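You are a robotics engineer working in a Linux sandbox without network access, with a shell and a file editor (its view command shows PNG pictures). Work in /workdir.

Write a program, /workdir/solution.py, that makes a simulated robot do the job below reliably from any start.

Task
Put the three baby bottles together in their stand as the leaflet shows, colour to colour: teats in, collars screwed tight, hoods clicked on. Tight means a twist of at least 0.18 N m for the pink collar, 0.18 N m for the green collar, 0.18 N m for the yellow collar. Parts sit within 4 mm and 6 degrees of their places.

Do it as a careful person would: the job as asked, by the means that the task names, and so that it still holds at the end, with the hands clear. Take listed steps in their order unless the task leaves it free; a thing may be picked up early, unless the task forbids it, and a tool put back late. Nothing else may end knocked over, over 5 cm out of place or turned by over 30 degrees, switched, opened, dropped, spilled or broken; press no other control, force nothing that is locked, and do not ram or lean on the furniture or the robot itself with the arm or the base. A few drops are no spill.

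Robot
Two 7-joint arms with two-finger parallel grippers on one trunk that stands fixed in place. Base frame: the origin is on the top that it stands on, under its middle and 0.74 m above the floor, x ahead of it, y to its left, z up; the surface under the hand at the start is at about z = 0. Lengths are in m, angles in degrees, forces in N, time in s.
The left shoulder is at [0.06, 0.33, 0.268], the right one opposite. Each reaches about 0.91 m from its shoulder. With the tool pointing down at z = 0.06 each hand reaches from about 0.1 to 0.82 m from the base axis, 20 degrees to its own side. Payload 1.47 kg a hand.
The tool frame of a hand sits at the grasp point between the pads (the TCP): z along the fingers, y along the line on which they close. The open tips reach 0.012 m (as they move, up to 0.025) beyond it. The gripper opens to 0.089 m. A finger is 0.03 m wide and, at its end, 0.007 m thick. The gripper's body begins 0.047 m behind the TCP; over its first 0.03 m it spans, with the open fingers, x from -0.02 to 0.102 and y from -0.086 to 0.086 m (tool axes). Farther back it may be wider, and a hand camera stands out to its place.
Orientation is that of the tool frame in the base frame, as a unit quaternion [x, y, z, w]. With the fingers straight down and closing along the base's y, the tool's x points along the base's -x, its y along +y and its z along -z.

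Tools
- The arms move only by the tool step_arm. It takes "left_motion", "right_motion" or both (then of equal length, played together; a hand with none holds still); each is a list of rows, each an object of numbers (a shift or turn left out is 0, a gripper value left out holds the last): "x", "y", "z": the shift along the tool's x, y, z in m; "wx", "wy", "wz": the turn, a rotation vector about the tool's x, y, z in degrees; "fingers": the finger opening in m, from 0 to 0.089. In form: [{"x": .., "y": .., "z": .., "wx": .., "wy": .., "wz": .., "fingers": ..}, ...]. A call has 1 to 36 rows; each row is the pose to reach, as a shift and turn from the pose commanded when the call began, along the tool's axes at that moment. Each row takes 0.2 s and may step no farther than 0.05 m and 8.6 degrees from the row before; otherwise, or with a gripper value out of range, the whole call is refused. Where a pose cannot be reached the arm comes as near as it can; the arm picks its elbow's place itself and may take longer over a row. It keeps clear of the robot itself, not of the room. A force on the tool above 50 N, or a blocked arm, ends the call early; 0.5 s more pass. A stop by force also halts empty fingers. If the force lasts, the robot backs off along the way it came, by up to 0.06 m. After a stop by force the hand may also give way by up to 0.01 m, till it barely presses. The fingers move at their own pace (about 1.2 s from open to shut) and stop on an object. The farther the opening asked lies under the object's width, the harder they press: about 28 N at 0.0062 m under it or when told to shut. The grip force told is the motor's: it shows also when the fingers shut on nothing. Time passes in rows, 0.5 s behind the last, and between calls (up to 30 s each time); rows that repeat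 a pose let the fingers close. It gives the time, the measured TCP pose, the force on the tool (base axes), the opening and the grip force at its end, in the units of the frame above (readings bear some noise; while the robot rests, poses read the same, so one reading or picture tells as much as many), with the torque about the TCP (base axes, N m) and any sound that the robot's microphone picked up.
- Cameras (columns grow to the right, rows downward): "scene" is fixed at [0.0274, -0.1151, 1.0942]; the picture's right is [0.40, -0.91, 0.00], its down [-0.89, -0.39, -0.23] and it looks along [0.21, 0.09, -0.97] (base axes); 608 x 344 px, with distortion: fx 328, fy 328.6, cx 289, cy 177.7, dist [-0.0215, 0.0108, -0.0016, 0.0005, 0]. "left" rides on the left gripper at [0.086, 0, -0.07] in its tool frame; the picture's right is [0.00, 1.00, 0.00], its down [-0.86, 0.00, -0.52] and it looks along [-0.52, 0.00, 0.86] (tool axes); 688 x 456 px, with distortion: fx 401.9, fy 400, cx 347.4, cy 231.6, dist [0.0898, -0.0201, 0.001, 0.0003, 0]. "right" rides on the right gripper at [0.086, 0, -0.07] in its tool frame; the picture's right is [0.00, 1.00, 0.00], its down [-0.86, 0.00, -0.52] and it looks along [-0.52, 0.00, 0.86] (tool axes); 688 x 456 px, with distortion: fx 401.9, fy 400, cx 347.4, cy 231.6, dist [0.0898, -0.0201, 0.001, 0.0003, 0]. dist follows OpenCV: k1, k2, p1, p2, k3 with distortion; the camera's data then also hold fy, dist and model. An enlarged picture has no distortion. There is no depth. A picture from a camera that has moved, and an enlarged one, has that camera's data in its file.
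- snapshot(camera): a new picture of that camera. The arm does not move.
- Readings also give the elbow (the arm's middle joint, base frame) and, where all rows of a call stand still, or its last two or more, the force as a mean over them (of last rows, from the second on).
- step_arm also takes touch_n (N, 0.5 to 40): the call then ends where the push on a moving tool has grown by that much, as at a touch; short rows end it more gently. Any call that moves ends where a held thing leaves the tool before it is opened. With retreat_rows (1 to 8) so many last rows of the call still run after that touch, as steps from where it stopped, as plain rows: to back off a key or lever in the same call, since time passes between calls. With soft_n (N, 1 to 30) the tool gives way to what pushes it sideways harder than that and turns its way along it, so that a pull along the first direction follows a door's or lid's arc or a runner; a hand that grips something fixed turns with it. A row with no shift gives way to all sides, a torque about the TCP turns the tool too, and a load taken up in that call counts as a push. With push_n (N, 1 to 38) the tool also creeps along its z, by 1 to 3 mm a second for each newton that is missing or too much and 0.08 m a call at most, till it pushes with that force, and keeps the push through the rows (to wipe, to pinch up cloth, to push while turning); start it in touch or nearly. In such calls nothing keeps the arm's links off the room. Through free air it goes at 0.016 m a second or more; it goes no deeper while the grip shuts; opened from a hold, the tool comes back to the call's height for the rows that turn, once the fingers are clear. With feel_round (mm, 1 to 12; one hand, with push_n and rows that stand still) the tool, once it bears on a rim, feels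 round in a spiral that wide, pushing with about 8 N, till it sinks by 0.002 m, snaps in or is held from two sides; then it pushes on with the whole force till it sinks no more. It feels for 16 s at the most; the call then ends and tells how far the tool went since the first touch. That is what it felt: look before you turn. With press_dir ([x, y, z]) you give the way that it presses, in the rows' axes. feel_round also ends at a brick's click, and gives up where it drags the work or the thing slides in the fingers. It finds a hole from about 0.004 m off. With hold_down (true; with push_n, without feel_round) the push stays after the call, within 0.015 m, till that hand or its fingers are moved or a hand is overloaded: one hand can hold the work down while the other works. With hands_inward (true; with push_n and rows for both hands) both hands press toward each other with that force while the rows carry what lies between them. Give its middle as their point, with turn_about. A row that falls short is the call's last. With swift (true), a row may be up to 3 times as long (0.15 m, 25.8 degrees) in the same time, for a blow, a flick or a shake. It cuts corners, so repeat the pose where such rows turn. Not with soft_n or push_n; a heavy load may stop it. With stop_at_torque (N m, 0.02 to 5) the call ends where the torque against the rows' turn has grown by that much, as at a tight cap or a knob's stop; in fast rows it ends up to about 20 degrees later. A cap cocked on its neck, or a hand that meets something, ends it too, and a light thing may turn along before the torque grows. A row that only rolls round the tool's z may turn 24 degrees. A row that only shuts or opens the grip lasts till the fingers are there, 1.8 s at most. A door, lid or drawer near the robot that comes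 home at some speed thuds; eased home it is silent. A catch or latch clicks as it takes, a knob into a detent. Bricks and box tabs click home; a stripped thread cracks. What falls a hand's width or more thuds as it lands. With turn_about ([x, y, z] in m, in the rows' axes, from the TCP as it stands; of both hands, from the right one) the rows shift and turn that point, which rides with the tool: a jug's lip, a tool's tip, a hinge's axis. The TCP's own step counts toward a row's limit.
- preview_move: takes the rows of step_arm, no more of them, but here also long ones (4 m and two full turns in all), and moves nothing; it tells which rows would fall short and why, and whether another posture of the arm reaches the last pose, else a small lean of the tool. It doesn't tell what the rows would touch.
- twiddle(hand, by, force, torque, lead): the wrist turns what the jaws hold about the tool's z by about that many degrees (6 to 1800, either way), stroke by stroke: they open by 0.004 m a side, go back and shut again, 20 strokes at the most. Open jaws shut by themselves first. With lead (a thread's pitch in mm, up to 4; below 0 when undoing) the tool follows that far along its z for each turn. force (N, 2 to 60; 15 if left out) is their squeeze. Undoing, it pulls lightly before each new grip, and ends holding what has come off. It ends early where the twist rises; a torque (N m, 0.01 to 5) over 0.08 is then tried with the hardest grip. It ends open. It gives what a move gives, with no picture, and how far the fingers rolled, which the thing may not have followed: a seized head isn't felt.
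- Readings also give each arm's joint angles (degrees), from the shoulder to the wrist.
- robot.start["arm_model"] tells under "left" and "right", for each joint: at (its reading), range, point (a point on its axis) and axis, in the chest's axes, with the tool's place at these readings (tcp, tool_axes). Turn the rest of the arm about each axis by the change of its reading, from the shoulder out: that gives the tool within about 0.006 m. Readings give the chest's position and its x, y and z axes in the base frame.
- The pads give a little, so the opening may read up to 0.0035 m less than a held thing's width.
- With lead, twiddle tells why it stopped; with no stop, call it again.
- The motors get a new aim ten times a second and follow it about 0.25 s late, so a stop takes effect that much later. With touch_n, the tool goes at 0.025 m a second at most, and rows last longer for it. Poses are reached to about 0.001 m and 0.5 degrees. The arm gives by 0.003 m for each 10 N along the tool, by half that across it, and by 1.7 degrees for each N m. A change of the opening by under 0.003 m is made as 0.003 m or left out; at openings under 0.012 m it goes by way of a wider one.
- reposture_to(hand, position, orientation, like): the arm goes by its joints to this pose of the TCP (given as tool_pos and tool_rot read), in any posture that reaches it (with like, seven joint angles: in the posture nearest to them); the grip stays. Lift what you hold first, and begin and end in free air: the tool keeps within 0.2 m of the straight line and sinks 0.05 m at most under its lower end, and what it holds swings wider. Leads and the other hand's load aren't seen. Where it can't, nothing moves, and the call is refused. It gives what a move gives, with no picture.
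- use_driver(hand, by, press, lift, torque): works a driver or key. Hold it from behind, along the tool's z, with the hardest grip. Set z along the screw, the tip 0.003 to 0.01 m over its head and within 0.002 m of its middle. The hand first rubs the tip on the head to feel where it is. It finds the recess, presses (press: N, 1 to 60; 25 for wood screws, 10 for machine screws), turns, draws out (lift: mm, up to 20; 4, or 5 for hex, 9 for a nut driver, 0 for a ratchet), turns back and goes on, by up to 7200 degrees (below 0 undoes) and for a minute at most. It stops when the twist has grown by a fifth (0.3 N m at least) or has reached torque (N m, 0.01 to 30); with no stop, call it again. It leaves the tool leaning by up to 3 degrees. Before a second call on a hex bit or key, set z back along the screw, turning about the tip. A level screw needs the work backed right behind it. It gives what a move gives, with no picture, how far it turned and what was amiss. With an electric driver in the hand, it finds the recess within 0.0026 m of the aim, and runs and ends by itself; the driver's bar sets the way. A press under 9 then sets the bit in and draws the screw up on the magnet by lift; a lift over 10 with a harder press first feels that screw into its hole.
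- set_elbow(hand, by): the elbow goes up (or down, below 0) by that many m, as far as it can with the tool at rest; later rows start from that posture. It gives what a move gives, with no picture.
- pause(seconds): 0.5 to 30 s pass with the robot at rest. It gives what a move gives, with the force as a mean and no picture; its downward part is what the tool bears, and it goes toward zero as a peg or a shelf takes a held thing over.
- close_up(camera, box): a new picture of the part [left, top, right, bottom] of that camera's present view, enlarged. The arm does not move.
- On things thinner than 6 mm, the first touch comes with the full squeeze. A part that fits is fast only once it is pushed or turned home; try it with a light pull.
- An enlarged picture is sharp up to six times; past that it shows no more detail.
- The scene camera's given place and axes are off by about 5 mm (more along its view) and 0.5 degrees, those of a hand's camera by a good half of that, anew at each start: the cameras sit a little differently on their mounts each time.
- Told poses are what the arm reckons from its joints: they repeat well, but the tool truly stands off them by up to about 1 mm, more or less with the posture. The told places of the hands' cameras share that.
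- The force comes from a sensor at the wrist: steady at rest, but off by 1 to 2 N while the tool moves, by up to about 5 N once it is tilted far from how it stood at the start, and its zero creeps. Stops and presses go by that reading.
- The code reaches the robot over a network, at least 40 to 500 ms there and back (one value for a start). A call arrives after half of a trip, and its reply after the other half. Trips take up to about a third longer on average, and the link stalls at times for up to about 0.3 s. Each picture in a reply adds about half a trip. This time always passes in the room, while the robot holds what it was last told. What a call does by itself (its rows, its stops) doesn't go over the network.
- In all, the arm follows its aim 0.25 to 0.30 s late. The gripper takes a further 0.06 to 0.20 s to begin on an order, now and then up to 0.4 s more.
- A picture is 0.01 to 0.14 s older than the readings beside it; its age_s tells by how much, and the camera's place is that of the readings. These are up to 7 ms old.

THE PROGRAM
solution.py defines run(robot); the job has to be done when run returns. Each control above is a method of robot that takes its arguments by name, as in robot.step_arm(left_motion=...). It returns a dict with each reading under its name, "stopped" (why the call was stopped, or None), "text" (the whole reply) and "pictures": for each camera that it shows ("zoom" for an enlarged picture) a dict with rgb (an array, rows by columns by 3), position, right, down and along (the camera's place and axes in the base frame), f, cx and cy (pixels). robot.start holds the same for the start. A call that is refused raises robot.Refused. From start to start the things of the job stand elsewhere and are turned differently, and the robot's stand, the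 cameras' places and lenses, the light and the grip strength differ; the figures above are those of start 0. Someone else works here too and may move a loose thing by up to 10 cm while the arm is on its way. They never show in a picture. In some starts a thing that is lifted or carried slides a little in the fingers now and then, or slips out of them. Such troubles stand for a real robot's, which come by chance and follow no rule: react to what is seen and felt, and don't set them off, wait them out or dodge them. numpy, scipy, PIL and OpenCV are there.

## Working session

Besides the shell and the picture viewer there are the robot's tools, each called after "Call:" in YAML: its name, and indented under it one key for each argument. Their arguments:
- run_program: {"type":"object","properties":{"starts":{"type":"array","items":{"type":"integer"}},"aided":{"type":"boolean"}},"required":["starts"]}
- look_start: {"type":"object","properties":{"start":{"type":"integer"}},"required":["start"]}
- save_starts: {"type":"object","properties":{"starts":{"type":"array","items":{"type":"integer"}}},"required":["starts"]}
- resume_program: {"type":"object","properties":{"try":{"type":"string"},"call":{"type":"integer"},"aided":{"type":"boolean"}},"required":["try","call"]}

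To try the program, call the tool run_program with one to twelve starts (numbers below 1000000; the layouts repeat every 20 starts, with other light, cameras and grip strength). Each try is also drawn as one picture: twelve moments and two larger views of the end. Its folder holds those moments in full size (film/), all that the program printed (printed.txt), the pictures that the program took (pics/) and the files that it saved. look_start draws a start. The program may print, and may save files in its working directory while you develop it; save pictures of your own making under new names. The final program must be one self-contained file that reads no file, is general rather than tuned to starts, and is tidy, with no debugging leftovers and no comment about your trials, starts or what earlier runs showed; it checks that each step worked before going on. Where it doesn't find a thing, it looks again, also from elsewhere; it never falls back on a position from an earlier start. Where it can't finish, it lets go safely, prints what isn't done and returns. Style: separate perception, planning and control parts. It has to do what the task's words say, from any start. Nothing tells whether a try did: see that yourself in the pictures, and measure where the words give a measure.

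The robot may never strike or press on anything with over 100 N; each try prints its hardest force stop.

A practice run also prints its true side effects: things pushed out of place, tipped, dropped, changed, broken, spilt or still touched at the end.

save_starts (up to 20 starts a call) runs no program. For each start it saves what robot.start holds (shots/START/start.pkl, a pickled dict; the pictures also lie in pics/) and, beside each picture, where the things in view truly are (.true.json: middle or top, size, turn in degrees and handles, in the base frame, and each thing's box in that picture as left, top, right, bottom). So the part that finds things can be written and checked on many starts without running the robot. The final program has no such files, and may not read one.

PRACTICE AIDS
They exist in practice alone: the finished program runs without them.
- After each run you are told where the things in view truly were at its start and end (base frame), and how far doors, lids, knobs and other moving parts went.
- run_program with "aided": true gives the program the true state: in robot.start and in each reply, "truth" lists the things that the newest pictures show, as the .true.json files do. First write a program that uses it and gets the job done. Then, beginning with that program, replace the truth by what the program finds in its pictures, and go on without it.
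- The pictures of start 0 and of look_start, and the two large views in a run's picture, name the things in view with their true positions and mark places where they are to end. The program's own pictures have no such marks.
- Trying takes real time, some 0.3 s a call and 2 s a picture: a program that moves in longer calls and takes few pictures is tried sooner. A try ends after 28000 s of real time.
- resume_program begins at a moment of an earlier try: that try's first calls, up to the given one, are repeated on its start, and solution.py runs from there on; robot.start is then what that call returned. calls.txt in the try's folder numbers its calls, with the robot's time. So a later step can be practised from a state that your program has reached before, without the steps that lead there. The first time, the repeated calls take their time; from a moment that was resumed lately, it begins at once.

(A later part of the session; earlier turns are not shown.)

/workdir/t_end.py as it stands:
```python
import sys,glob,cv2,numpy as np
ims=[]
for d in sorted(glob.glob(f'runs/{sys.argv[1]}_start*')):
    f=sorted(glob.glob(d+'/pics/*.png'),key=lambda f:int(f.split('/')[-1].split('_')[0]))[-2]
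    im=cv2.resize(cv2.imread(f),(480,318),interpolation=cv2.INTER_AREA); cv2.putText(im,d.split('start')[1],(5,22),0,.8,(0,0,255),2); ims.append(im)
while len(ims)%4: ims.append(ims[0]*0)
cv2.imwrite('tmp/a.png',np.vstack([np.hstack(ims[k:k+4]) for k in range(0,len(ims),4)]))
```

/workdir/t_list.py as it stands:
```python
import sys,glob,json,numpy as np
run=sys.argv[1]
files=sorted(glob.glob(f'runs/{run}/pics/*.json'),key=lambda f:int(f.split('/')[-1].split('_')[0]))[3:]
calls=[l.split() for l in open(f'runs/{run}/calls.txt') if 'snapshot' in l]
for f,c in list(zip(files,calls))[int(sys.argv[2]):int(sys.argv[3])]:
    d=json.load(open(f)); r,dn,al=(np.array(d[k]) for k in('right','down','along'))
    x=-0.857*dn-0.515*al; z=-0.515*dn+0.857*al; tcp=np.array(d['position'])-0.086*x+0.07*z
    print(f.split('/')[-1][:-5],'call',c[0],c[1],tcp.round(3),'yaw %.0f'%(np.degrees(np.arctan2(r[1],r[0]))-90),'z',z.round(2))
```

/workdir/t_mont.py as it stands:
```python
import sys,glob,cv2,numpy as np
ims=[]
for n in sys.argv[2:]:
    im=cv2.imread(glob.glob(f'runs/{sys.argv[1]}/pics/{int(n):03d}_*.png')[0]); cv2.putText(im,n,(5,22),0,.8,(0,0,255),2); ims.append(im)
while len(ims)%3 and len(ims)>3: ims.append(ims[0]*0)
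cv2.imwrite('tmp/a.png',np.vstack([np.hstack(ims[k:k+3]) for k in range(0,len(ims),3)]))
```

Call:
run_program:
  starts: [3001,3002,3004,3006,3007,3008,3009,3011]

```text
start 3001: the program ran to its end; ended at 1058 s after 653 calls; force stops 0; side effects: none; picture: runs/056_start3001/film.png
truly, at the start (base frame, m): bottle stand middle [0.413, -0.158, 0.02], turned -90.0 degrees; pink baby bottle middle [0.523, 0.098, 0.056], turned 92.0 degrees; teat middle [0.476, 0.175, 0.019], turned 46.0 degrees; green baby bottle middle [0.217, -0.17, 0.056], turned -134.0 degrees; yellow baby bottle middle [0.39, 0.185, 0.056], turned -127.0 degrees; teat middle [0.427, 0.317, 0.019], turned 98.0 degrees; pink collar middle [0.508, -0.394, 0.009], turned 131.0 degrees; pink hood middle [0.309, -0.135, 0.023], turned 120.0 degrees; green collar middle [0.261, -0.413, 0.009], turned 42.0 degrees; green hood middle [0.521, -0.217, 0.023], turned 4.0 degrees; yellow collar middle [0.492, -0.608, 0.009], turned 142.0 degrees; yellow hood middle [0.403, -0.353, 0.023], turned -104.0 degrees; leaflet middle [0.688, -0.206, 0.133], turned -82.0 degrees
truly, at the end (base frame, m): bottle stand middle [0.414, -0.159, 0.02], turned -90.0 degrees; pink baby bottle middle [0.414, -0.068, 0.064], turned 93.0 degrees; teat middle [0.414, -0.16, 0.135], turned 35.0 degrees; green baby bottle middle [0.413, -0.159, 0.064], turned -113.0 degrees; teat middle [0.415, -0.068, 0.135], turned 74.0 degrees; yellow baby bottle middle [0.414, -0.249, 0.064], turned -169.0 degrees; teat middle [0.414, -0.25, 0.135], turned 38.0 degrees; pink collar middle [0.414, -0.068, 0.117], turned -43.0 degrees; pink hood middle [0.414, -0.068, 0.141], turned 130.0 degrees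; green collar middle [0.413, -0.159, 0.117], turned -56.0 degrees; green hood middle [0.413, -0.159, 0.141], turned 36.0 degrees; yellow collar middle [0.414, -0.249, 0.117], turned -29.0 degrees; yellow hood middle [0.414, -0.249, 0.141], turned -4.0 degrees; leaflet middle [0.688, -0.206, 0.133], turned -82.0 degrees
The pink collar is tight: 0.43 N m after 576 degrees.
The green collar is tight: 0.42 N m after 579 degrees.
The yellow collar is tight: 0.41 N m after 611 degrees.
All three bottles are put together.

start 3002: the program ran to its end; ended at 1110 s after 730 calls; force stops 0; side effects: none; picture: runs/056_start3002/film.png
truly, at the start (base frame, m): bottle stand middle [0.37, 0.158, 0.02], turned -27.0 degrees; teat middle [0.396, 0.305, 0.019], turned 144.0 degrees; green baby bottle middle [0.367, 0.41, 0.056], turned 144.0 degrees; teat middle [0.312, 0.326, 0.019], turned -89.0 degrees; teat middle [0.185, 0.349, 0.019], turned 56.0 degrees; pink collar middle [0.119, 0.037, 0.009], turned -151.0 degrees; pink hood middle [0.303, -0.138, 0.023], turned 138.0 degrees; green collar middle [0.312, -0.31, 0.009], turned 168.0 degrees; green hood middle [0.169, 0.24, 0.023], turned 123.0 degrees; yellow collar middle [0.096, -0.053, 0.009], turned 58.0 degrees; yellow hood middle [0.299, -0.045, 0.023], turned -15.0 degrees; leaflet middle [0.635, 0.162, 0.133], turned -92.0 degrees
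truly, at the end (base frame, m): bottle stand middle [0.371, 0.158, 0.02], turned -27.0 degrees; pink baby bottle middle [0.29, 0.198, 0.064], turned 130.0 degrees; teat middle [0.37, 0.159, 0.135], turned 113.0 degrees; green baby bottle middle [0.37, 0.158, 0.064], turned 104.0 degrees; teat middle [0.29, 0.199, 0.135], turned -90.0 degrees; yellow baby bottle middle [0.451, 0.118, 0.064], turned -138.0 degrees; teat middle [0.451, 0.118, 0.135], turned 14.0 degrees; pink collar middle [0.29, 0.198, 0.117], turned 27.0 degrees; pink hood middle [0.29, 0.198, 0.141], turned 171.0 degrees; green collar middle [0.37, 0.158, 0.117], turned 0.0 degrees; green hood middle [0.37, 0.158, 0.141], turned 153.0 degrees; yellow collar middle [0.451, 0.118, 0.117], turned -176.0 degrees; yellow hood middle [0.451, 0.118, 0.141], turned 15.0 degrees; leaflet middle [0.635, 0.162, 0.133], turned -92.0 degrees
Trouble: the pink collar slipped out of the fingers.
The pink collar is tight: 0.40 N m after 566 degrees.
The green collar is tight: 0.35 N m after 570 degrees.
The yellow collar is tight: 0.53 N m after 616 degrees.
All three bottles are put together.

start 3004: the program ran to its end; ended at 1324 s after 745 calls; force stops 0; side effects: none; picture: runs/056_start3004/film.png
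truly, at the start (base frame, m): bottle stand middle [0.403, 0.089, 0.02], turned -80.0 degrees; pink baby bottle middle [0.225, 0.089, 0.056], turned 152.0 degrees; teat middle [0.207, 0.347, 0.019], turned 127.0 degrees; green baby bottle middle [0.557, 0.168, 0.056], turned -142.0 degrees; teat middle [0.275, 0.268, 0.019], turned -83.0 degrees; yellow baby bottle middle [0.384, 0.412, 0.056], turned 109.0 degrees; teat middle [0.371, 0.297, 0.019], turned 74.0 degrees; pink collar middle [0.485, -0.297, 0.009], turned -87.0 degrees; pink hood middle [0.396, -0.128, 0.023], turned -27.0 degrees; green collar middle [0.299, -0.214, 0.009], turned 108.0 degrees; green hood middle [0.521, 0.075, 0.023], turned -83.0 degrees; yellow collar middle [0.505, -0.132, 0.009], turned -12.0 degrees; yellow hood middle [0.281, -0.061, 0.023], turned -96.0 degrees; leaflet middle [0.732, 0.078, 0.133], turned -93.0 degrees
truly, at the end (base frame, m): bottle stand middle [0.404, 0.089, 0.02], turned -80.0 degrees; pink baby bottle middle [0.388, 0.179, 0.064], turned -141.0 degrees; teat middle [0.419, 0.001, 0.135], turned 68.0 degrees; green baby bottle middle [0.404, 0.089, 0.064], turned -162.0 degrees; teat middle [0.403, 0.09, 0.135], turned -102.0 degrees; yellow baby bottle middle [0.42, 0.001, 0.064], turned 59.0 degrees; teat middle [0.388, 0.179, 0.135], turned 73.0 degrees; pink collar middle [0.388, 0.179, 0.117], turned 97.0 degrees; pink hood middle [0.388, 0.179, 0.141], turned 3.0 degrees; green collar middle [0.404, 0.089, 0.117], turned -59.0 degrees; green hood middle [0.404, 0.089, 0.141], turned -93.0 degrees; yellow collar middle [0.42, 0.001, 0.117], turned 171.0 degrees; yellow hood middle [0.42, 0.001, 0.141], turned -86.0 degrees; leaflet middle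 [0.732, 0.078, 0.133], turned -93.0 degrees
Trouble: the pink bottle slipped out of the fingers.
The pink collar is tight: 0.42 N m after 607 degrees.
The green collar is tight: 0.44 N m after 571 degrees.
The yellow collar is tight: 0.38 N m after 568 degrees.
All three bottles are put together.

start 3006: the program ran to its end; ended at 1151 s after 673 calls; force stops 0; side effects: none; picture: runs/056_start3006/film.png
truly, at the start (base frame, m): bottle stand middle [0.37, 0.0, 0.02], turned -90.0 degrees; pink baby bottle middle [0.477, 0.176, 0.056], turned 50.0 degrees; teat middle [0.226, 0.387, 0.019], turned 34.0 degrees; green baby bottle middle [0.146, 0.154, 0.056], turned -26.0 degrees; teat middle [0.303, 0.47, 0.019], turned -9.0 degrees; yellow baby bottle middle [0.376, 0.241, 0.056], turned 174.0 degrees; teat middle [0.29, 0.229, 0.019], turned -40.0 degrees; pink collar middle [0.169, -0.029, 0.009], turned 90.0 degrees; pink hood middle [0.269, -0.06, 0.023], turned 166.0 degrees; green collar middle [0.279, -0.241, 0.009], turned 89.0 degrees; green hood middle [0.468, -0.019, 0.023], turned -23.0 degrees; yellow collar middle [0.247, 0.102, 0.009], turned 122.0 degrees; yellow hood middle [0.204, -0.428, 0.023], turned -165.0 degrees; leaflet middle [0.646, -0.07, 0.133], turned -90.0 degrees
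truly, at the end (base frame, m): bottle stand middle [0.37, 0.0, 0.02], turned -90.0 degrees; pink baby bottle middle [0.37, 0.091, 0.064], turned 27.0 degrees; teat middle [0.37, 0.0, 0.135], turned -37.0 degrees; green baby bottle middle [0.37, 0.001, 0.064], turned 55.0 degrees; teat middle [0.37, -0.09, 0.135], turned -89.0 degrees; yellow baby bottle middle [0.369, -0.09, 0.064], turned 144.0 degrees; teat middle [0.371, 0.091, 0.135], turned -58.0 degrees; pink collar middle [0.37, 0.091, 0.117], turned -97.0 degrees; pink hood middle [0.37, 0.091, 0.141], turned -74.0 degrees; green collar middle [0.37, 0.001, 0.117], turned -97.0 degrees; green hood middle [0.37, 0.001, 0.141], turned 7.0 degrees; yellow collar middle [0.369, -0.09, 0.117], turned -95.0 degrees; yellow hood middle [0.369, -0.09, 0.141], turned -85.0 degrees; leaflet middle [0.646, -0.07, 0.133], turned -90.0 degrees
The pink collar is tight: 0.44 N m after 587 degrees.
The green collar is tight: 0.33 N m after 569 degrees.
The yellow collar is tight: 0.38 N m after 577 degrees.
All three bottles are put together.

start 3007: the program ran to its end; ended at 1104 s after 743 calls; force stops 0; side effects: none; picture: runs/056_start3007/film.png
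truly, at the start (base frame, m): bottle stand middle [0.408, 0.152, 0.02], turned -91.0 degrees; pink baby bottle middle [0.567, 0.386, 0.056], turned -120.0 degrees; teat middle [0.38, 0.39, 0.019], turned -136.0 degrees; green baby bottle middle [0.461, 0.397, 0.056], turned -52.0 degrees; teat middle [0.568, 0.298, 0.019], turned -160.0 degrees; yellow baby bottle middle [0.266, 0.06, 0.056], turned 160.0 degrees; teat middle [0.299, 0.473, 0.019], turned -109.0 degrees; pink collar middle [0.251, -0.044, 0.009], turned 42.0 degrees; pink hood middle [0.315, 0.176, 0.023], turned -21.0 degrees; green collar middle [0.461, -0.078, 0.009], turned -11.0 degrees; green hood middle [0.378, -0.169, 0.023], turned -120.0 degrees; yellow collar middle [0.35, -0.249, 0.009], turned 73.0 degrees; yellow hood middle [0.561, 0.003, 0.023], turned 128.0 degrees; leaflet middle [0.739, 0.094, 0.133], turned -88.0 degrees
truly, at the end (base frame, m): bottle stand middle [0.408, 0.151, 0.02], turned -91.0 degrees; pink baby bottle middle [0.408, 0.241, 0.064], turned -139.0 degrees; teat middle [0.408, 0.242, 0.135], turned -156.0 degrees; green baby bottle middle [0.408, 0.15, 0.064], turned -103.0 degrees; teat middle [0.408, 0.15, 0.135], turned -174.0 degrees; yellow baby bottle middle [0.406, 0.061, 0.064], turned 158.0 degrees; teat middle [0.406, 0.061, 0.135], turned 178.0 degrees; pink collar middle [0.408, 0.241, 0.117], turned -178.0 degrees; pink hood middle [0.408, 0.241, 0.141], turned 129.0 degrees; green collar middle [0.408, 0.15, 0.117], turned 92.0 degrees; green hood middle [0.408, 0.15, 0.141], turned -100.0 degrees; yellow collar middle [0.406, 0.061, 0.117], turned -176.0 degrees; yellow hood middle [0.406, 0.061, 0.141], turned 108.0 degrees; leaflet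 middle [0.739, 0.094, 0.133], turned -88.0 degrees
Trouble: the teat slipped out of the fingers.
The pink collar is tight: 0.69 N m after 633 degrees.
The green collar is tight: 0.51 N m after 632 degrees.
The yellow collar is tight: 0.35 N m after 634 degrees.
All three bottles are put together.

start 3008: the program ran to its end; ended at 1142 s after 678 calls; force stops 0; side effects: none; picture: runs/056_start3008/film.png
truly, at the start (base frame, m): bottle stand middle [0.458, 0.05, 0.02], turned 108.0 degrees; pink baby bottle middle [0.282, 0.108, 0.056], turned -69.0 degrees; teat middle [0.237, 0.239, 0.019], turned 88.0 degrees; green baby bottle middle [0.29, -0.07, 0.056], turned 17.0 degrees; teat middle [0.184, -0.038, 0.019], turned -55.0 degrees; yellow baby bottle middle [0.113, 0.175, 0.056], turned 0.0 degrees; teat middle [0.353, 0.303, 0.019], turned -4.0 degrees; pink collar middle [0.197, -0.4, 0.009], turned 119.0 degrees; pink hood middle [0.474, -0.23, 0.023], turned 71.0 degrees; green collar middle [0.225, -0.172, 0.009], turned 116.0 degrees; green hood middle [0.377, -0.269, 0.023], turned -63.0 degrees; yellow collar middle [0.428, -0.54, 0.009], turned -42.0 degrees; yellow hood middle [0.432, -0.393, 0.023], turned -47.0 degrees; leaflet middle [0.72, -0.102, 0.133], turned -85.0 degrees
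truly, at the end (base frame, m): bottle stand middle [0.458, 0.05, 0.02], turned 108.0 degrees; pink baby bottle middle [0.485, -0.035, 0.064], turned -68.0 degrees; teat middle [0.43, 0.136, 0.135], turned 99.0 degrees; green baby bottle middle [0.458, 0.05, 0.064], turned 27.0 degrees; teat middle [0.486, -0.035, 0.135], turned -86.0 degrees; yellow baby bottle middle [0.429, 0.136, 0.064], turned 39.0 degrees; teat middle [0.458, 0.05, 0.135], turned -23.0 degrees; pink collar middle [0.485, -0.035, 0.117], turned -30.0 degrees; pink hood middle [0.485, -0.035, 0.141], turned 104.0 degrees; green collar middle [0.458, 0.05, 0.117], turned -70.0 degrees; green hood middle [0.458, 0.05, 0.141], turned -10.0 degrees; yellow collar middle [0.429, 0.136, 0.117], turned -170.0 degrees; yellow hood middle [0.429, 0.136, 0.141], turned 23.0 degrees; leaflet middle [0.72, -0.102, 0.133], turned -85.0 degrees
The pink collar is tight: 0.40 N m after 573 degrees.
The green collar is tight: 0.33 N m after 580 degrees.
The yellow collar is tight: 0.44 N m after 580 degrees.
All three bottles are put together.

start 3009: the program ran to its end; ended at 1150 s after 666 calls; force stops 0; side effects: none; picture: runs/056_start3009/film.png
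truly, at the start (base frame, m): bottle stand middle [0.463, -0.09, 0.02], turned 61.0 degrees; pink baby bottle middle [0.562, 0.205, 0.056], turned -171.0 degrees; teat middle [0.337, 0.37, 0.019], turned 152.0 degrees; green baby bottle middle [0.312, 0.181, 0.056], turned -103.0 degrees; teat middle [0.144, 0.004, 0.019], turned -146.0 degrees; yellow baby bottle middle [0.064, 0.153, 0.056], turned -120.0 degrees; teat middle [0.421, 0.114, 0.019], turned 109.0 degrees; pink collar middle [0.575, -0.287, 0.009], turned 11.0 degrees; pink hood middle [0.282, -0.111, 0.023], turned 42.0 degrees; green collar middle [0.507, -0.413, 0.009], turned 4.0 degrees; green hood middle [0.175, -0.141, 0.023], turned -85.0 degrees; yellow collar middle [0.415, -0.352, 0.009], turned 27.0 degrees; yellow hood middle [0.172, -0.281, 0.023], turned 104.0 degrees; leaflet middle [0.722, -0.105, 0.133], turned -90.0 degrees
truly, at the end (base frame, m): bottle stand middle [0.463, -0.091, 0.02], turned 61.0 degrees; pink baby bottle middle [0.419, -0.17, 0.064], turned 149.0 degrees; teat middle [0.506, -0.012, 0.135], turned 102.0 degrees; green baby bottle middle [0.463, -0.091, 0.064], turned -153.0 degrees; teat middle [0.462, -0.091, 0.135], turned -117.0 degrees; yellow baby bottle middle [0.506, -0.012, 0.064], turned -130.0 degrees; teat middle [0.419, -0.171, 0.135], turned 79.0 degrees; pink collar middle [0.419, -0.17, 0.117], turned -16.0 degrees; pink hood middle [0.419, -0.17, 0.141], turned 22.0 degrees; green collar middle [0.463, -0.091, 0.117], turned 179.0 degrees; green hood middle [0.463, -0.091, 0.141], turned -72.0 degrees; yellow collar middle [0.506, -0.012, 0.117], turned -137.0 degrees; yellow hood middle [0.506, -0.012, 0.141], turned 127.0 degrees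; leaflet middle [0.722, -0.105, 0.133], turned -90.0 degrees
The pink collar is tight: 0.40 N m after 615 degrees.
The green collar is tight: 0.43 N m after 585 degrees.
The yellow collar is tight: 0.47 N m after 570 degrees.
All three bottles are put together.

start 3011: the program ran to its end; ended at 1012 s after 632 calls; force stops 0; side effects: none; picture: runs/056_start3011/film.png
truly, at the start (base frame, m): bottle stand middle [0.478, -0.144, 0.02], turned -180.0 degrees; pink baby bottle middle [0.442, 0.052, 0.056], turned 80.0 degrees; teat middle [0.551, 0.082, 0.019], turned 33.0 degrees; green baby bottle middle [0.335, 0.366, 0.056], turned 120.0 degrees; teat middle [0.25, -0.229, 0.019], turned 47.0 degrees; yellow baby bottle middle [0.222, -0.089, 0.056], turned -98.0 degrees; teat middle [0.33, 0.126, 0.019], turned 112.0 degrees; pink collar middle [0.393, -0.318, 0.009], turned 89.0 degrees; pink hood middle [0.406, -0.046, 0.023], turned -151.0 degrees; green collar middle [0.473, -0.377, 0.009], turned -3.0 degrees; green hood middle [0.302, -0.451, 0.023], turned 23.0 degrees; yellow collar middle [0.15, 0.026, 0.009], turned 87.0 degrees; yellow hood middle [0.518, -0.264, 0.023], turned -174.0 degrees; leaflet middle [0.742, -0.052, 0.133], turned -89.0 degrees
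truly, at the end (base frame, m): bottle stand middle [0.478, -0.144, 0.02], turned -180.0 degrees; pink baby bottle middle [0.568, -0.144, 0.064], turned 59.0 degrees; teat middle [0.569, -0.144, 0.135], turned 11.0 degrees; green baby bottle middle [0.479, -0.144, 0.064], turned 69.0 degrees; teat middle [0.479, -0.144, 0.135], turned 66.0 degrees; yellow baby bottle middle [0.388, -0.144, 0.064], turned -128.0 degrees; teat middle [0.388, -0.144, 0.135], turned 82.0 degrees; pink collar middle [0.568, -0.144, 0.117], turned -106.0 degrees; pink hood middle [0.568, -0.144, 0.141], turned 150.0 degrees; green collar middle [0.479, -0.144, 0.117], turned -177.0 degrees; green hood middle [0.479, -0.144, 0.141], turned 73.0 degrees; yellow collar middle [0.388, -0.144, 0.117], turned -150.0 degrees; yellow hood middle [0.388, -0.144, 0.141], turned -129.0 degrees; leaflet middle [0.742, -0.052, 0.133], turned -89.0 degrees
The pink collar is tight: 0.35 N m after 576 degrees.
The green collar is tight: 0.35 N m after 574 degrees.
The yellow collar is tight: 0.36 N m after 580 degrees.
All three bottles are put together.
```

```bash
cd /workdir && python3 t_end.py 056 && cmp solution.py tmp/solution_055.py && echo same; cat runs/05[56]_*/printed.txt | grep Trouble | sort | uniq -c; grep -c . runs/055_start3005/calls.txt; python3 t_list.py 055_start3005 0 400 | cut -c1-120 | sed -n 1,140p
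```

```text
same
      2 Trouble: the green bottle slipped out of the fingers.
      1 Trouble: the pink bottle slipped out of the fingers.
      1 Trouble: the pink collar is not where it was.
      2 Trouble: the pink collar slipped out of the fingers.
      1 Trouble: the pink hood slipped out of the fingers.
      1 Trouble: the teat does not go into its place.
      1 Trouble: the teat is not where it was.
      1 Trouble: the teat slipped out of the fingers.
1053
012_left call 9 21.1 [0.254 0.1   0.379] yaw -230 z [-0.  0. -1.]
015_left call 12 24.0 [0.409 0.016 0.4  ] yaw -222 z [ 0.31 -0.28 -0.91]
019_left call 15 27.7 [0.459 0.33  0.401] yaw -180 z [ 0.42  0.   -0.91]
022_left call 18 30.9 [0.289 0.491 0.38 ] yaw -145 z [-0. -0. -1.]
027_right call 22 36.0 [ 0.252 -0.101  0.381] yaw -130 z [-0.  0. -1.]
031_right call 25 38.8 [ 0.409 -0.015  0.4  ] yaw -138 z [ 0.31  0.28 -0.91]
035_right call 28 43.1 [ 0.459 -0.329  0.399] yaw -180 z [ 0.42  0.   -0.91]
038_right call 31 46.3 [ 0.289 -0.49   0.38 ] yaw -215 z [-0.01 -0.   -1.  ]
043_right call 35 75.7 [0.442 0.026 0.21 ] yaw -22 z [ 0.01  0.   -1.  ]
047_right call 38 80.7 [0.443 0.026 0.21 ] yaw -137 z [-0. -0. -1.]
051_right call 41 85.7 [0.443 0.026 0.21 ] yaw -252 z [-0.01 -0.   -1.  ]
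062_left call 50 101.2 [0.442 0.026 0.21 ] yaw 27 z [ 0.  0. -1.]
066_left call 53 106.3 [0.443 0.026 0.21 ] yaw -219 z [-0. -0. -1.]
070_left call 56 111.3 [0.442 0.026 0.209] yaw -103 z [-0. -0. -1.]
077_left call 62 131.9 [0.336 0.42  0.17 ] yaw -160 z [-0. -0. -1.]
081_left call 65 134.3 [0.338 0.42  0.143] yaw -160 z [-0. -0. -1.]
084_left call 68 138.9 [0.337 0.42  0.08 ] yaw -160 z [-0. -0. -1.]
088_left call 71 142.3 [0.337 0.42  0.08 ] yaw -160 z [-0.  0. -1.]
095_left call 77 152.8 [0.354 0.035 0.177] yaw -230 z [-0.01 -0.   -1.  ]
107_left call 87 166.7 [0.355 0.035 0.177] yaw -230 z [-0.01  0.01 -1.  ]
111_left call 91 171.5 [0.326 0.313 0.17 ] yaw -180 z [-0.01  0.   -1.  ]
117_left call 96 176.0 [0.326 0.313 0.143] yaw -180 z [-0. -0. -1.]
120_left call 99 180.6 [0.325 0.313 0.079] yaw -180 z [-0. -0. -1.]
123_left call 102 184.0 [0.325 0.313 0.079] yaw -180 z [-0.01 -0.   -1.  ]
136_left call 113 201.1 [0.254 0.101 0.379] yaw -230 z [-0. -0. -1.]
139_left call 116 204.7 [0.408 0.016 0.399] yaw -222 z [ 0.31 -0.28 -0.91]
143_left call 119 209.1 [0.459 0.33  0.4  ] yaw -180 z [ 0.42 -0.   -0.91]
146_left call 122 212.3 [0.29  0.492 0.381] yaw -145 z [-0. -0. -1.]
150_right call 126 218.1 [ 0.253 -0.1    0.38 ] yaw -130 z [-0. -0. -1.]
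154_right call 129 220.9 [ 0.408 -0.016  0.4  ] yaw -138 z [ 0.32  0.28 -0.91]
157_right call 132 225.3 [ 0.461 -0.328  0.4  ] yaw -180 z [ 0.42  0.   -0.91]
160_right call 135 228.5 [ 0.288 -0.491  0.379] yaw -215 z [-0.  0. -1.]
166_left call 140 265.6 [0.352 0.288 0.17 ] yaw -190 z [-0.  0. -1.]
169_left call 143 268.0 [0.352 0.289 0.143] yaw -190 z [-0.01 -0.   -1.  ]
172_left call 146 272.6 [0.352 0.289 0.079] yaw -190 z [ 0.  0. -1.]
176_left call 149 275.9 [0.352 0.289 0.079] yaw -190 z [ 0.  0. -1.]
188_left call 160 292.2 [0.253 0.1   0.381] yaw -230 z [-0.  0. -1.]
191_left call 163 295.0 [0.41  0.016 0.4  ] yaw -222 z [ 0.31 -0.28 -0.91]
194_left call 166 299.4 [0.46 0.33 0.4 ] yaw -180 z [ 0.42 -0.   -0.91]
197_left call 169 302.6 [0.289 0.49  0.38 ] yaw -145 z [-0.  0. -1.]
202_right call 173 308.6 [ 0.252 -0.1    0.379] yaw -130 z [ 0. -0. -1.]
205_right call 176 311.4 [ 0.409 -0.016  0.4  ] yaw -138 z [ 0.31  0.28 -0.91]
208_right call 179 315.8 [ 0.459 -0.329  0.4  ] yaw -180 z [ 0.42 -0.   -0.91]
211_right call 182 319.1 [ 0.289 -0.49   0.38 ] yaw -215 z [-0.01  0.   -1.  ]
216_left call 186 326.2 [0.212 0.004 0.419] yaw -245 z [ 0.08 -0.15 -0.98]
219_left call 189 329.5 [0.331 0.203 0.419] yaw -205 z [ 0.23 -0.11 -0.97]
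222_left call 192 333.3 [0.548 0.154 0.401] yaw -200 z [ 0.4  -0.15 -0.91]
225_left call 195 337.7 [0.493 0.486 0.398] yaw -160 z [ 0.32  0.11 -0.94]
234_right call 203 348.6 [ 0.21  -0.005  0.421] yaw -115 z [ 0.07  0.15 -0.99]
237_right call 206 351.8 [ 0.331 -0.203  0.42 ] yaw -155 z [ 0.23  0.11 -0.97]
240_right call 209 354.9 [ 0.549 -0.151  0.399] yaw -160 z [ 0.39  0.14 -0.91]
243_right call 212 358.5 [ 0.49  -0.487  0.399] yaw -200 z [ 0.31 -0.12 -0.94]
249_left call 217 396.9 [0.321 0.336 0.127] yaw -57 z [ 0.35 -0.54 -0.76]
254_left call 222 401.8 [0.322 0.336 0.083] yaw -57 z [ 0.35 -0.54 -0.76]
257_left call 225 405.9 [0.322 0.336 0.038] yaw -57 z [ 0.35 -0.54 -0.76]
260_left call 228 409.5 [0.322 0.336 0.038] yaw -57 z [ 0.35 -0.54 -0.76]
282_left call 248 444.1 [0.253 0.101 0.379] yaw -230 z [-0.  0. -1.]
285_left call 251 447.0 [0.409 0.016 0.4  ] yaw -222 z [ 0.31 -0.29 -0.91]
288_left call 254 450.8 [0.461 0.329 0.402] yaw -180 z [ 0.42  0.   -0.91]
291_left call 257 453.9 [0.289 0.49  0.38 ] yaw -145 z [-0.  0. -1.]
296_right call 261 459.0 [ 0.253 -0.1    0.379] yaw -130 z [-0. -0. -1.]
299_right call 264 462.0 [ 0.409 -0.015  0.4  ] yaw -138 z [ 0.31  0.28 -0.91]
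302_right call 267 466.3 [ 0.461 -0.328  0.4  ] yaw -180 z [ 0.42  0.   -0.91]
305_right call 270 469.5 [ 0.288 -0.491  0.381] yaw -215 z [ 0. -0. -1.]
310_left call 275 476.2 [0.35  0.316 0.17 ] yaw -180 z [-0.   -0.01 -1.  ]
313_left call 278 478.9 [0.351 0.311 0.143] yaw -180 z [-0.  0. -1.]
317_left call 281 483.5 [0.352 0.312 0.079] yaw -180 z [-0.  0. -1.]
320_left call 284 486.9 [0.352 0.312 0.079] yaw -180 z [-0.  0. -1.]
324_left call 288 494.4 [0.445 0.023 0.178] yaw -220 z [ 0.01  0.   -1.  ]
338_left call 301 511.5 [0.444 0.023 0.176] yaw -220 z [-0. -0. -1.]
342_left call 305 517.2 [0.635 0.332 0.169] yaw -180 z [-0.   -0.01 -1.  ]
346_left call 309 521.4 [0.635 0.334 0.143] yaw -180 z [ 0.    0.01 -1.  ]
349_left call 312 526.0 [0.635 0.333 0.08 ] yaw -180 z [-0.01  0.   -1.  ]
352_left call 315 529.4 [0.635 0.333 0.08 ] yaw -180 z [-0. -0. -1.]
357_left call 319 537.1 [0.534 0.01  0.178] yaw -210 z [-0.  0. -1.]
366_left call 328 549.7 [0.534 0.012 0.178] yaw -210 z [-0.01  0.   -1.  ]
370_left call 332 554.9 [0.252 0.036 0.122] yaw -220 z [ 0.  0. -1.]
375_left call 337 559.6 [0.253 0.035 0.071] yaw -220 z [-0.  0. -1.]
378_left call 340 563.2 [0.253 0.036 0.033] yaw -220 z [-0.  0. -1.]
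382_left call 343 566.5 [0.253 0.036 0.033] yaw -220 z [-0.  0. -1.]
386_left call 347 572.1 [0.355 0.036 0.24 ] yaw -220 z [-0.  0. -1.]
394_left call 355 581.8 [0.356 0.036 0.238] yaw -220 z [ 0. -0. -1.]
399_right call 360 595.0 [0.226 0.28  0.125] yaw -190 z [-0.21  0.04 -0.98]
404_right call 364 599.5 [0.226 0.281 0.072] yaw -190 z [-0.21  0.04 -0.98]
407_right call 367 603.0 [0.227 0.28  0.036] yaw -190 z [-0.21  0.04 -0.98]
410_right call 370 606.4 [0.227 0.28  0.035] yaw -190 z [-0.21  0.04 -0.98]
414_right call 374 614.3 [0.44  0.021 0.241] yaw -140 z [-0.16 -0.13 -0.98]
447_right call 406 650.3 [0.439 0.02  0.238] yaw -140 z [-0.16 -0.14 -0.98]
481_right call 439 687.3 [0.437 0.019 0.238] yaw -140 z [-0.16 -0.14 -0.98]
529_left call 485 751.1 [0.253 0.101 0.38 ] yaw -230 z [-0.  0. -1.]
532_left call 488 753.9 [0.409 0.016 0.4  ] yaw -222 z [ 0.31 -0.29 -0.9 ]
535_left call 491 757.6 [0.46 0.33 0.4 ] yaw -180 z [ 0.42 -0.   -0.91]
538_left call 494 760.8 [0.289 0.49  0.38 ] yaw -145 z [-0. -0. -1.]
542_right call 498 765.9 [ 0.254 -0.1    0.38 ] yaw -131 z [-0.  0. -1.]
545_right call 501 768.7 [ 0.408 -0.015  0.4  ] yaw -138 z [ 0.31  0.28 -0.91]
548_right call 504 772.4 [ 0.458 -0.33   0.4  ] yaw -180 z [ 0.42 -0.   -0.91]
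552_right call 507 775.6 [ 0.29  -0.49   0.381] yaw -215 z [-0.01 -0.   -1.  ]
557_left call 512 784.0 [0.499 0.24  0.122] yaw -190 z [-0.  0. -1.]
562_left call 517 788.8 [0.499 0.24  0.072] yaw -190 z [-0.  0. -1.]
565_left call 520 792.4 [0.5   0.241 0.032] yaw -190 z [-0.   -0.01 -1.  ]
568_left call 523 795.7 [0.5   0.241 0.032] yaw -190 z [-0.   -0.01 -1.  ]
572_left call 527 802.0 [0.444 0.023 0.238] yaw -220 z [ 0.  0. -1.]
580_left call 535 811.7 [0.444 0.024 0.237] yaw -220 z [-0.  0. -1.]
585_left call 539 817.6 [0.153 0.205 0.127] yaw -230 z [-0.27  0.31 -0.91]
588_left call 542 820.3 [0.153 0.207 0.072] yaw -230 z [-0.26  0.31 -0.91]
591_left call 545 823.9 [0.154 0.207 0.036] yaw -230 z [-0.26  0.31 -0.91]
594_left call 548 827.2 [0.154 0.207 0.036] yaw -230 z [-0.26  0.31 -0.91]
598_left call 552 835.8 [0.536 0.011 0.242] yaw -210 z [-0.36  0.2  -0.91]
606_left call 560 846.4 [0.535 0.01  0.242] yaw -210 z [-0.36  0.21 -0.91]
611_right call 565 857.2 [ 0.35  -0.211  0.114] yaw -160 z [-0. -0. -1.]
615_right call 568 860.1 [ 0.348 -0.211  0.049] yaw -160 z [-0. -0. -1.]
620_right call 573 865.4 [ 0.397 -0.238  0.115] yaw -170 z [-0. -0. -1.]
623_right call 576 868.4 [ 0.397 -0.238  0.048] yaw -170 z [-0. -0. -1.]
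626_right call 579 871.5 [ 0.397 -0.238  0.025] yaw -170 z [-0. -0. -1.]
629_right call 582 874.9 [ 0.397 -0.238  0.025] yaw -170 z [-0.  0. -1.]
640_left call 593 896.1 [0.253 0.1   0.379] yaw -230 z [-0.  0. -1.]
643_left call 596 898.9 [0.41  0.016 0.399] yaw -222 z [ 0.31 -0.28 -0.91]
646_left call 599 902.6 [0.46  0.331 0.4  ] yaw -180 z [ 0.41 -0.   -0.91]
650_left call 602 905.8 [0.289 0.49  0.38 ] yaw -145 z [ 0. -0. -1.]
654_right call 606 910.9 [ 0.254 -0.1    0.381] yaw -130 z [-0.  0. -1.]
657_right call 609 913.6 [ 0.409 -0.015  0.4  ] yaw -138 z [ 0.31  0.28 -0.91]
660_right call 612 917.2 [ 0.459 -0.33   0.399] yaw -180 z [ 0.42  0.   -0.91]
663_right call 615 920.4 [ 0.289 -0.491  0.38 ] yaw -215 z [-0.  0. -1.]
669_left call 620 959.2 [ 0.393 -0.06   0.113] yaw -270 z [ 0.    0.01 -1.  ]
673_left call 624 963.2 [ 0.393 -0.06   0.048] yaw -270 z [ 0.  0. -1.]
676_left call 627 966.2 [ 0.392 -0.06   0.025] yaw -270 z [-0. -0. -1.]
679_left call 630 969.6 [ 0.392 -0.06   0.025] yaw 90 z [-0. -0. -1.]
683_left call 634 975.7 [0.355 0.035 0.228] yaw -230 z [-0. -0. -1.]
691_left call 642 986.0 [0.356 0.036 0.228] yaw -230 z [ 0.01 -0.   -1.  ]
712_left call 662 1023.4 [0.353 0.037 0.222] yaw -160 z [-0. -0. -1.]
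771_right call 719 1125.8 [ 0.455 -0.31   0.115] yaw -180 z [-0.01 -0.   -1.  ]
774_right call 722 1128.6 [ 0.456 -0.31   0.048] yaw -180 z [-0. -0. -1.]
777_right call 725 1131.6 [ 0.456 -0.31   0.024] yaw -180 z [-0. -0. -1.]
780_right call 728 1134.9 [ 0.456 -0.31   0.024] yaw -180 z [-0. -0. -1.]
784_right call 732 1142.1 [0.443 0.024 0.227] yaw -140 z [-0.  0. -1.]
794_right call 742 1154.3 [0.445 0.023 0.226] yaw -140 z [-0.   -0.01 -1.  ]
814_right call 761 1190.6 [0.446 0.022 0.224] yaw -230 z [-0.01  0.   -1.  ]
874_left call 820 1301.8 [ 0.209 -0.254  0.118] yaw -150 z [-0.19 -0.1  -0.98]
880_left call 825 1306.7 [ 0.209 -0.254  0.048] yaw -150 z [-0.18 -0.11 -0.98]
883_left call 828 1309.7 [ 0.21  -0.253  0.027] yaw -150 z [-0.18 -0.11 -0.98]
```

View /workdir/tmp/a.png

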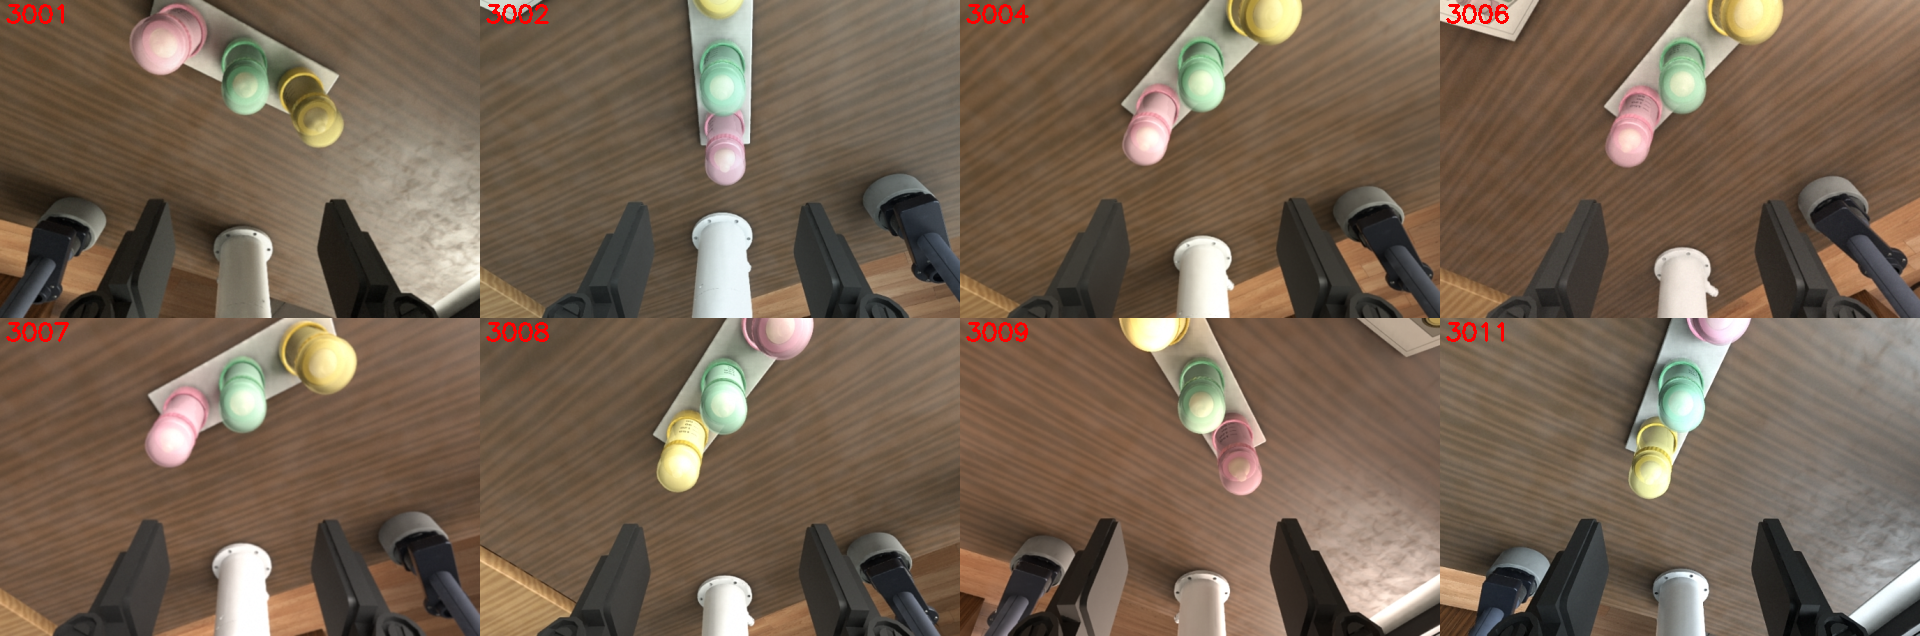

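```bash
cd /workdir && python3 t_mont.py 055_start3005 404 407 410 414 447 481 572 580 && sed -n 375,480p runs/055_start3005/calls.txt | cut -c1-170 | awk 'NR%1==0' | head -50
```

```text
375 615.8 s step_arm
376 616.9 s step_arm
377 618.0 s pause
378 619.6 s step_arm
379 621.0 s step_arm
380 621.9 s step_arm
381 622.8 s step_arm
382 623.9 s pause
383 625.2 s step_arm
384 626.9 s step_arm
385 627.7 s step_arm
386 628.6 s step_arm
387 629.7 s pause
388 631.0 s step_arm
389 632.4 s step_arm
390 633.3 s step_arm
391 634.1 s step_arm
392 635.2 s pause
393 636.5 s step_arm
394 638.0 s step_arm
395 639.0 s step_arm
396 640.5 s step_arm
397 641.3 s step_arm
398 642.2 s step_arm
399 643.3 s pause
400 644.6 s step_arm
401 646.1 s step_arm
402 646.9 s step_arm
403 647.8 s step_arm
404 649.0 s step_arm
405 650.1 s pause
406 650.3 s snapshot
407 651.9 s step_arm
408 652.9 s step_arm
409 654.0 s step_arm
410 655.1 s pause
411 656.7 s step_arm
412 658.1 s step_arm
413 659.0 s step_arm
414 659.8 s step_arm
415 661.0 s pause
416 662.3 s step_arm
417 663.8 s step_arm
418 664.7 s step_arm
419 665.5 s step_arm
420 666.6 s pause
421 667.9 s step_arm
422 669.3 s step_arm
423 670.4 s step_arm
424 671.9 s step_arm
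```

View /workdir/tmp/a.png

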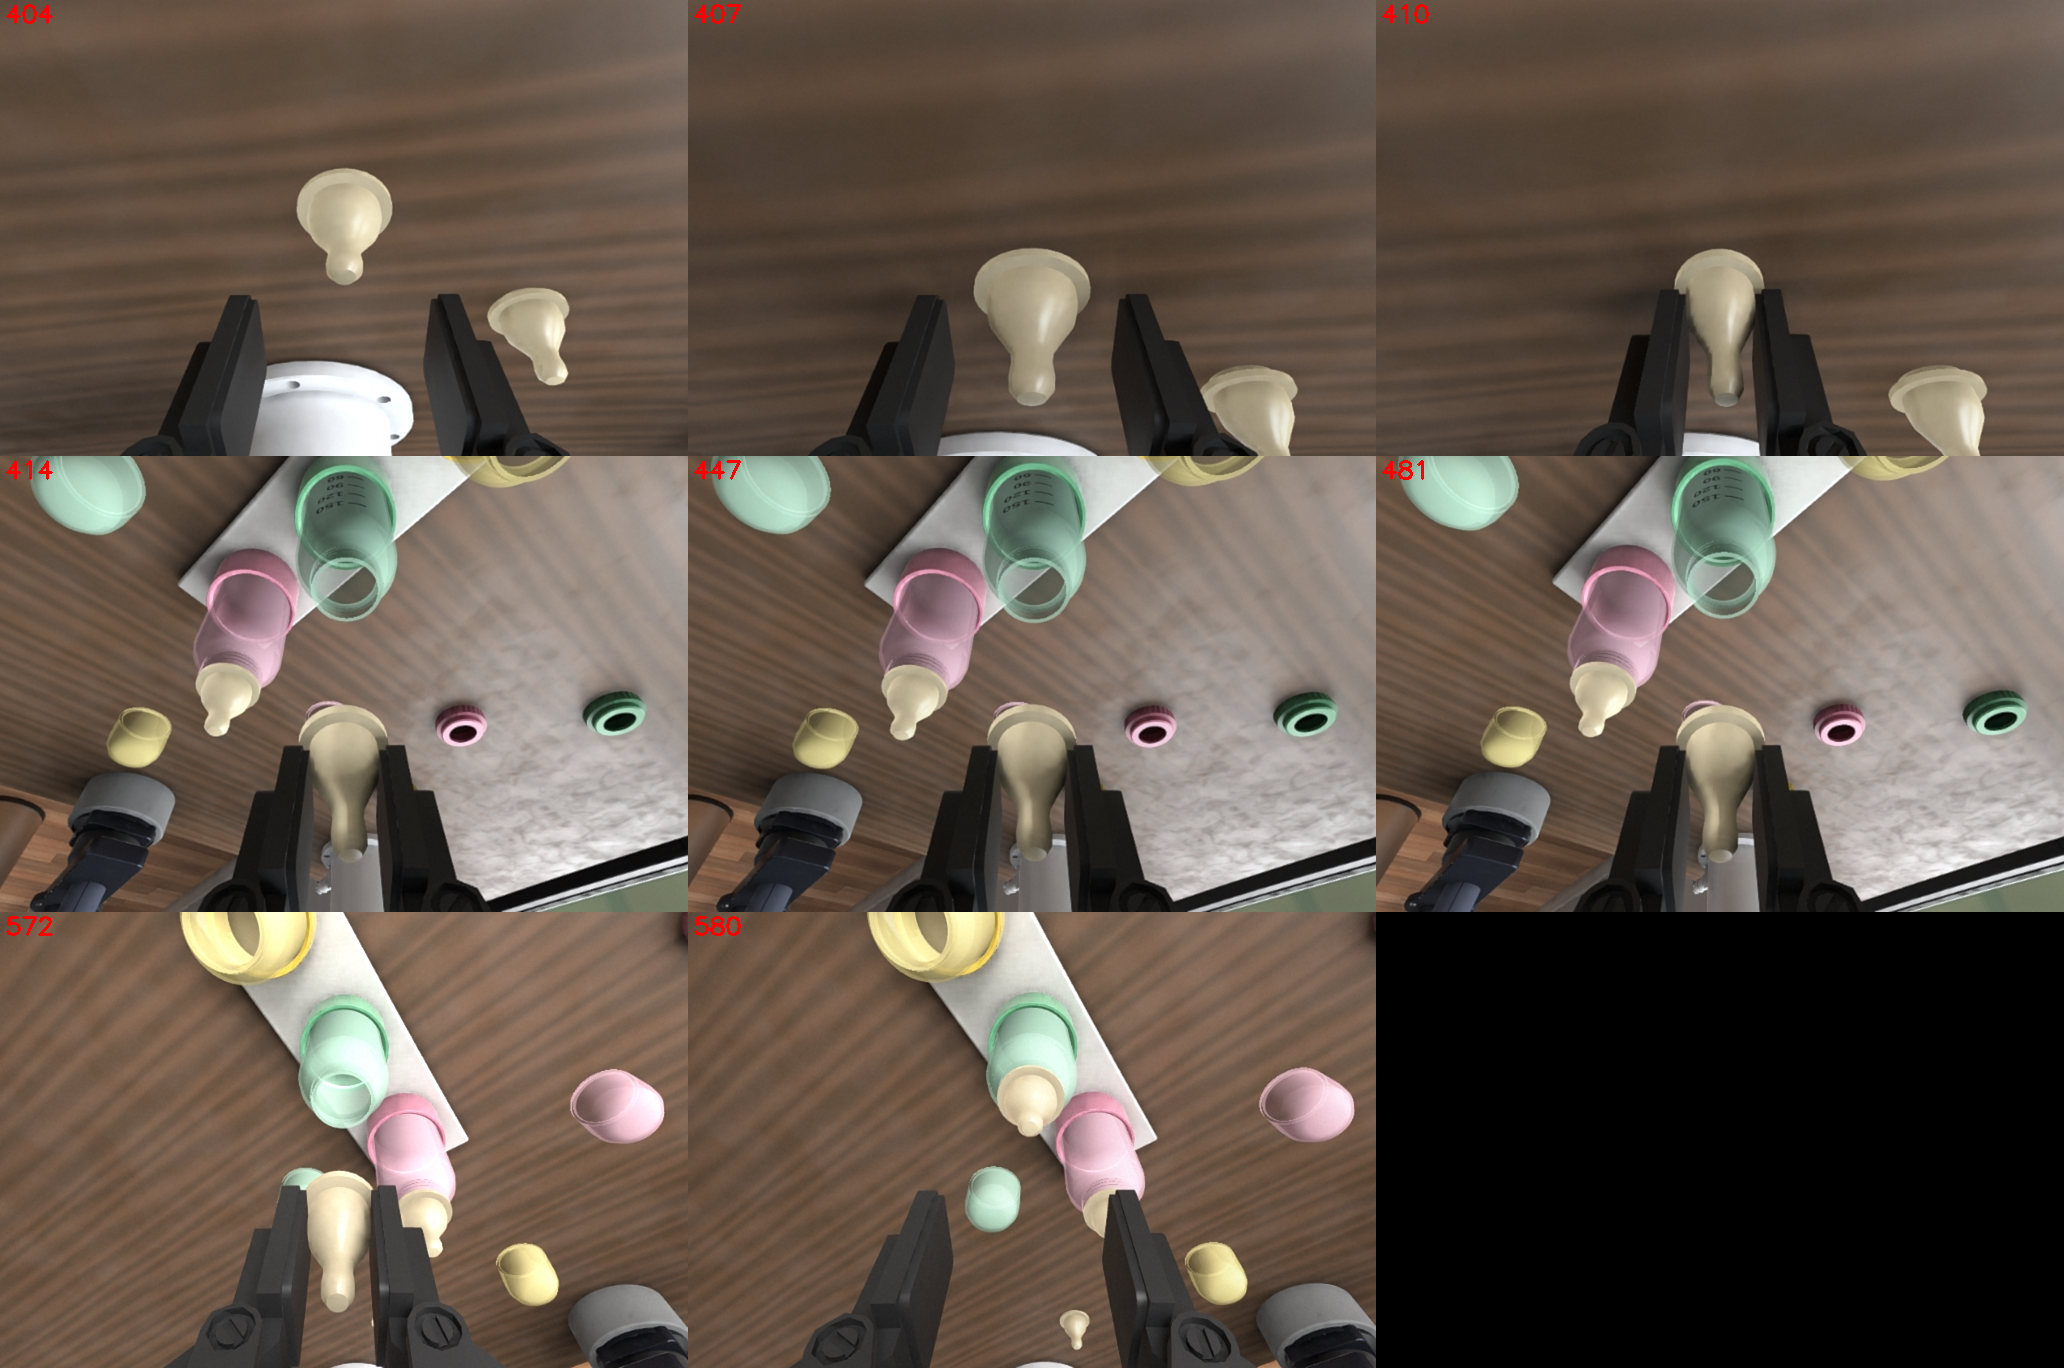

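```bash
cd /workdir && python3 t_mont.py 055_start3005 166 194 249 254 260 310 && cmp solution.py tmp/solution_055.py && python3 -m py_compile solution.py && echo ok && grep -n -E "open\(|pickle|\.load\(|imread|truth" solution.py | head; for r in 056_start3004 056_start3002 056_start3007 055_start3000; do echo $r; python3 t_list.py $r 0 400 | awk '{print}' | grep -v -E "0\.(3[78][0-9]*|4[012]*[0-9]*) *\] yaw" | grep -E "z \[ *-?0\.[0-9]+ +-?0\.[0-9]+ +-0\.[0-8]" | head -6; done
```

```text
ok
056_start3004
056_start3002
056_start3007
055_start3000
710_right call 656 1143.3 [ 0.496 -0.233  0.125] yaw -138 z [-0.48 -0.43 -0.76]
713_right call 659 1146.2 [ 0.495 -0.234  0.08 ] yaw -136 z [-0.46 -0.45 -0.76]
716_right call 662 1150.3 [ 0.494 -0.234  0.036] yaw -136 z [-0.46 -0.45 -0.76]
719_right call 665 1153.9 [ 0.494 -0.234  0.036] yaw -136 z [-0.46 -0.45 -0.76]
```

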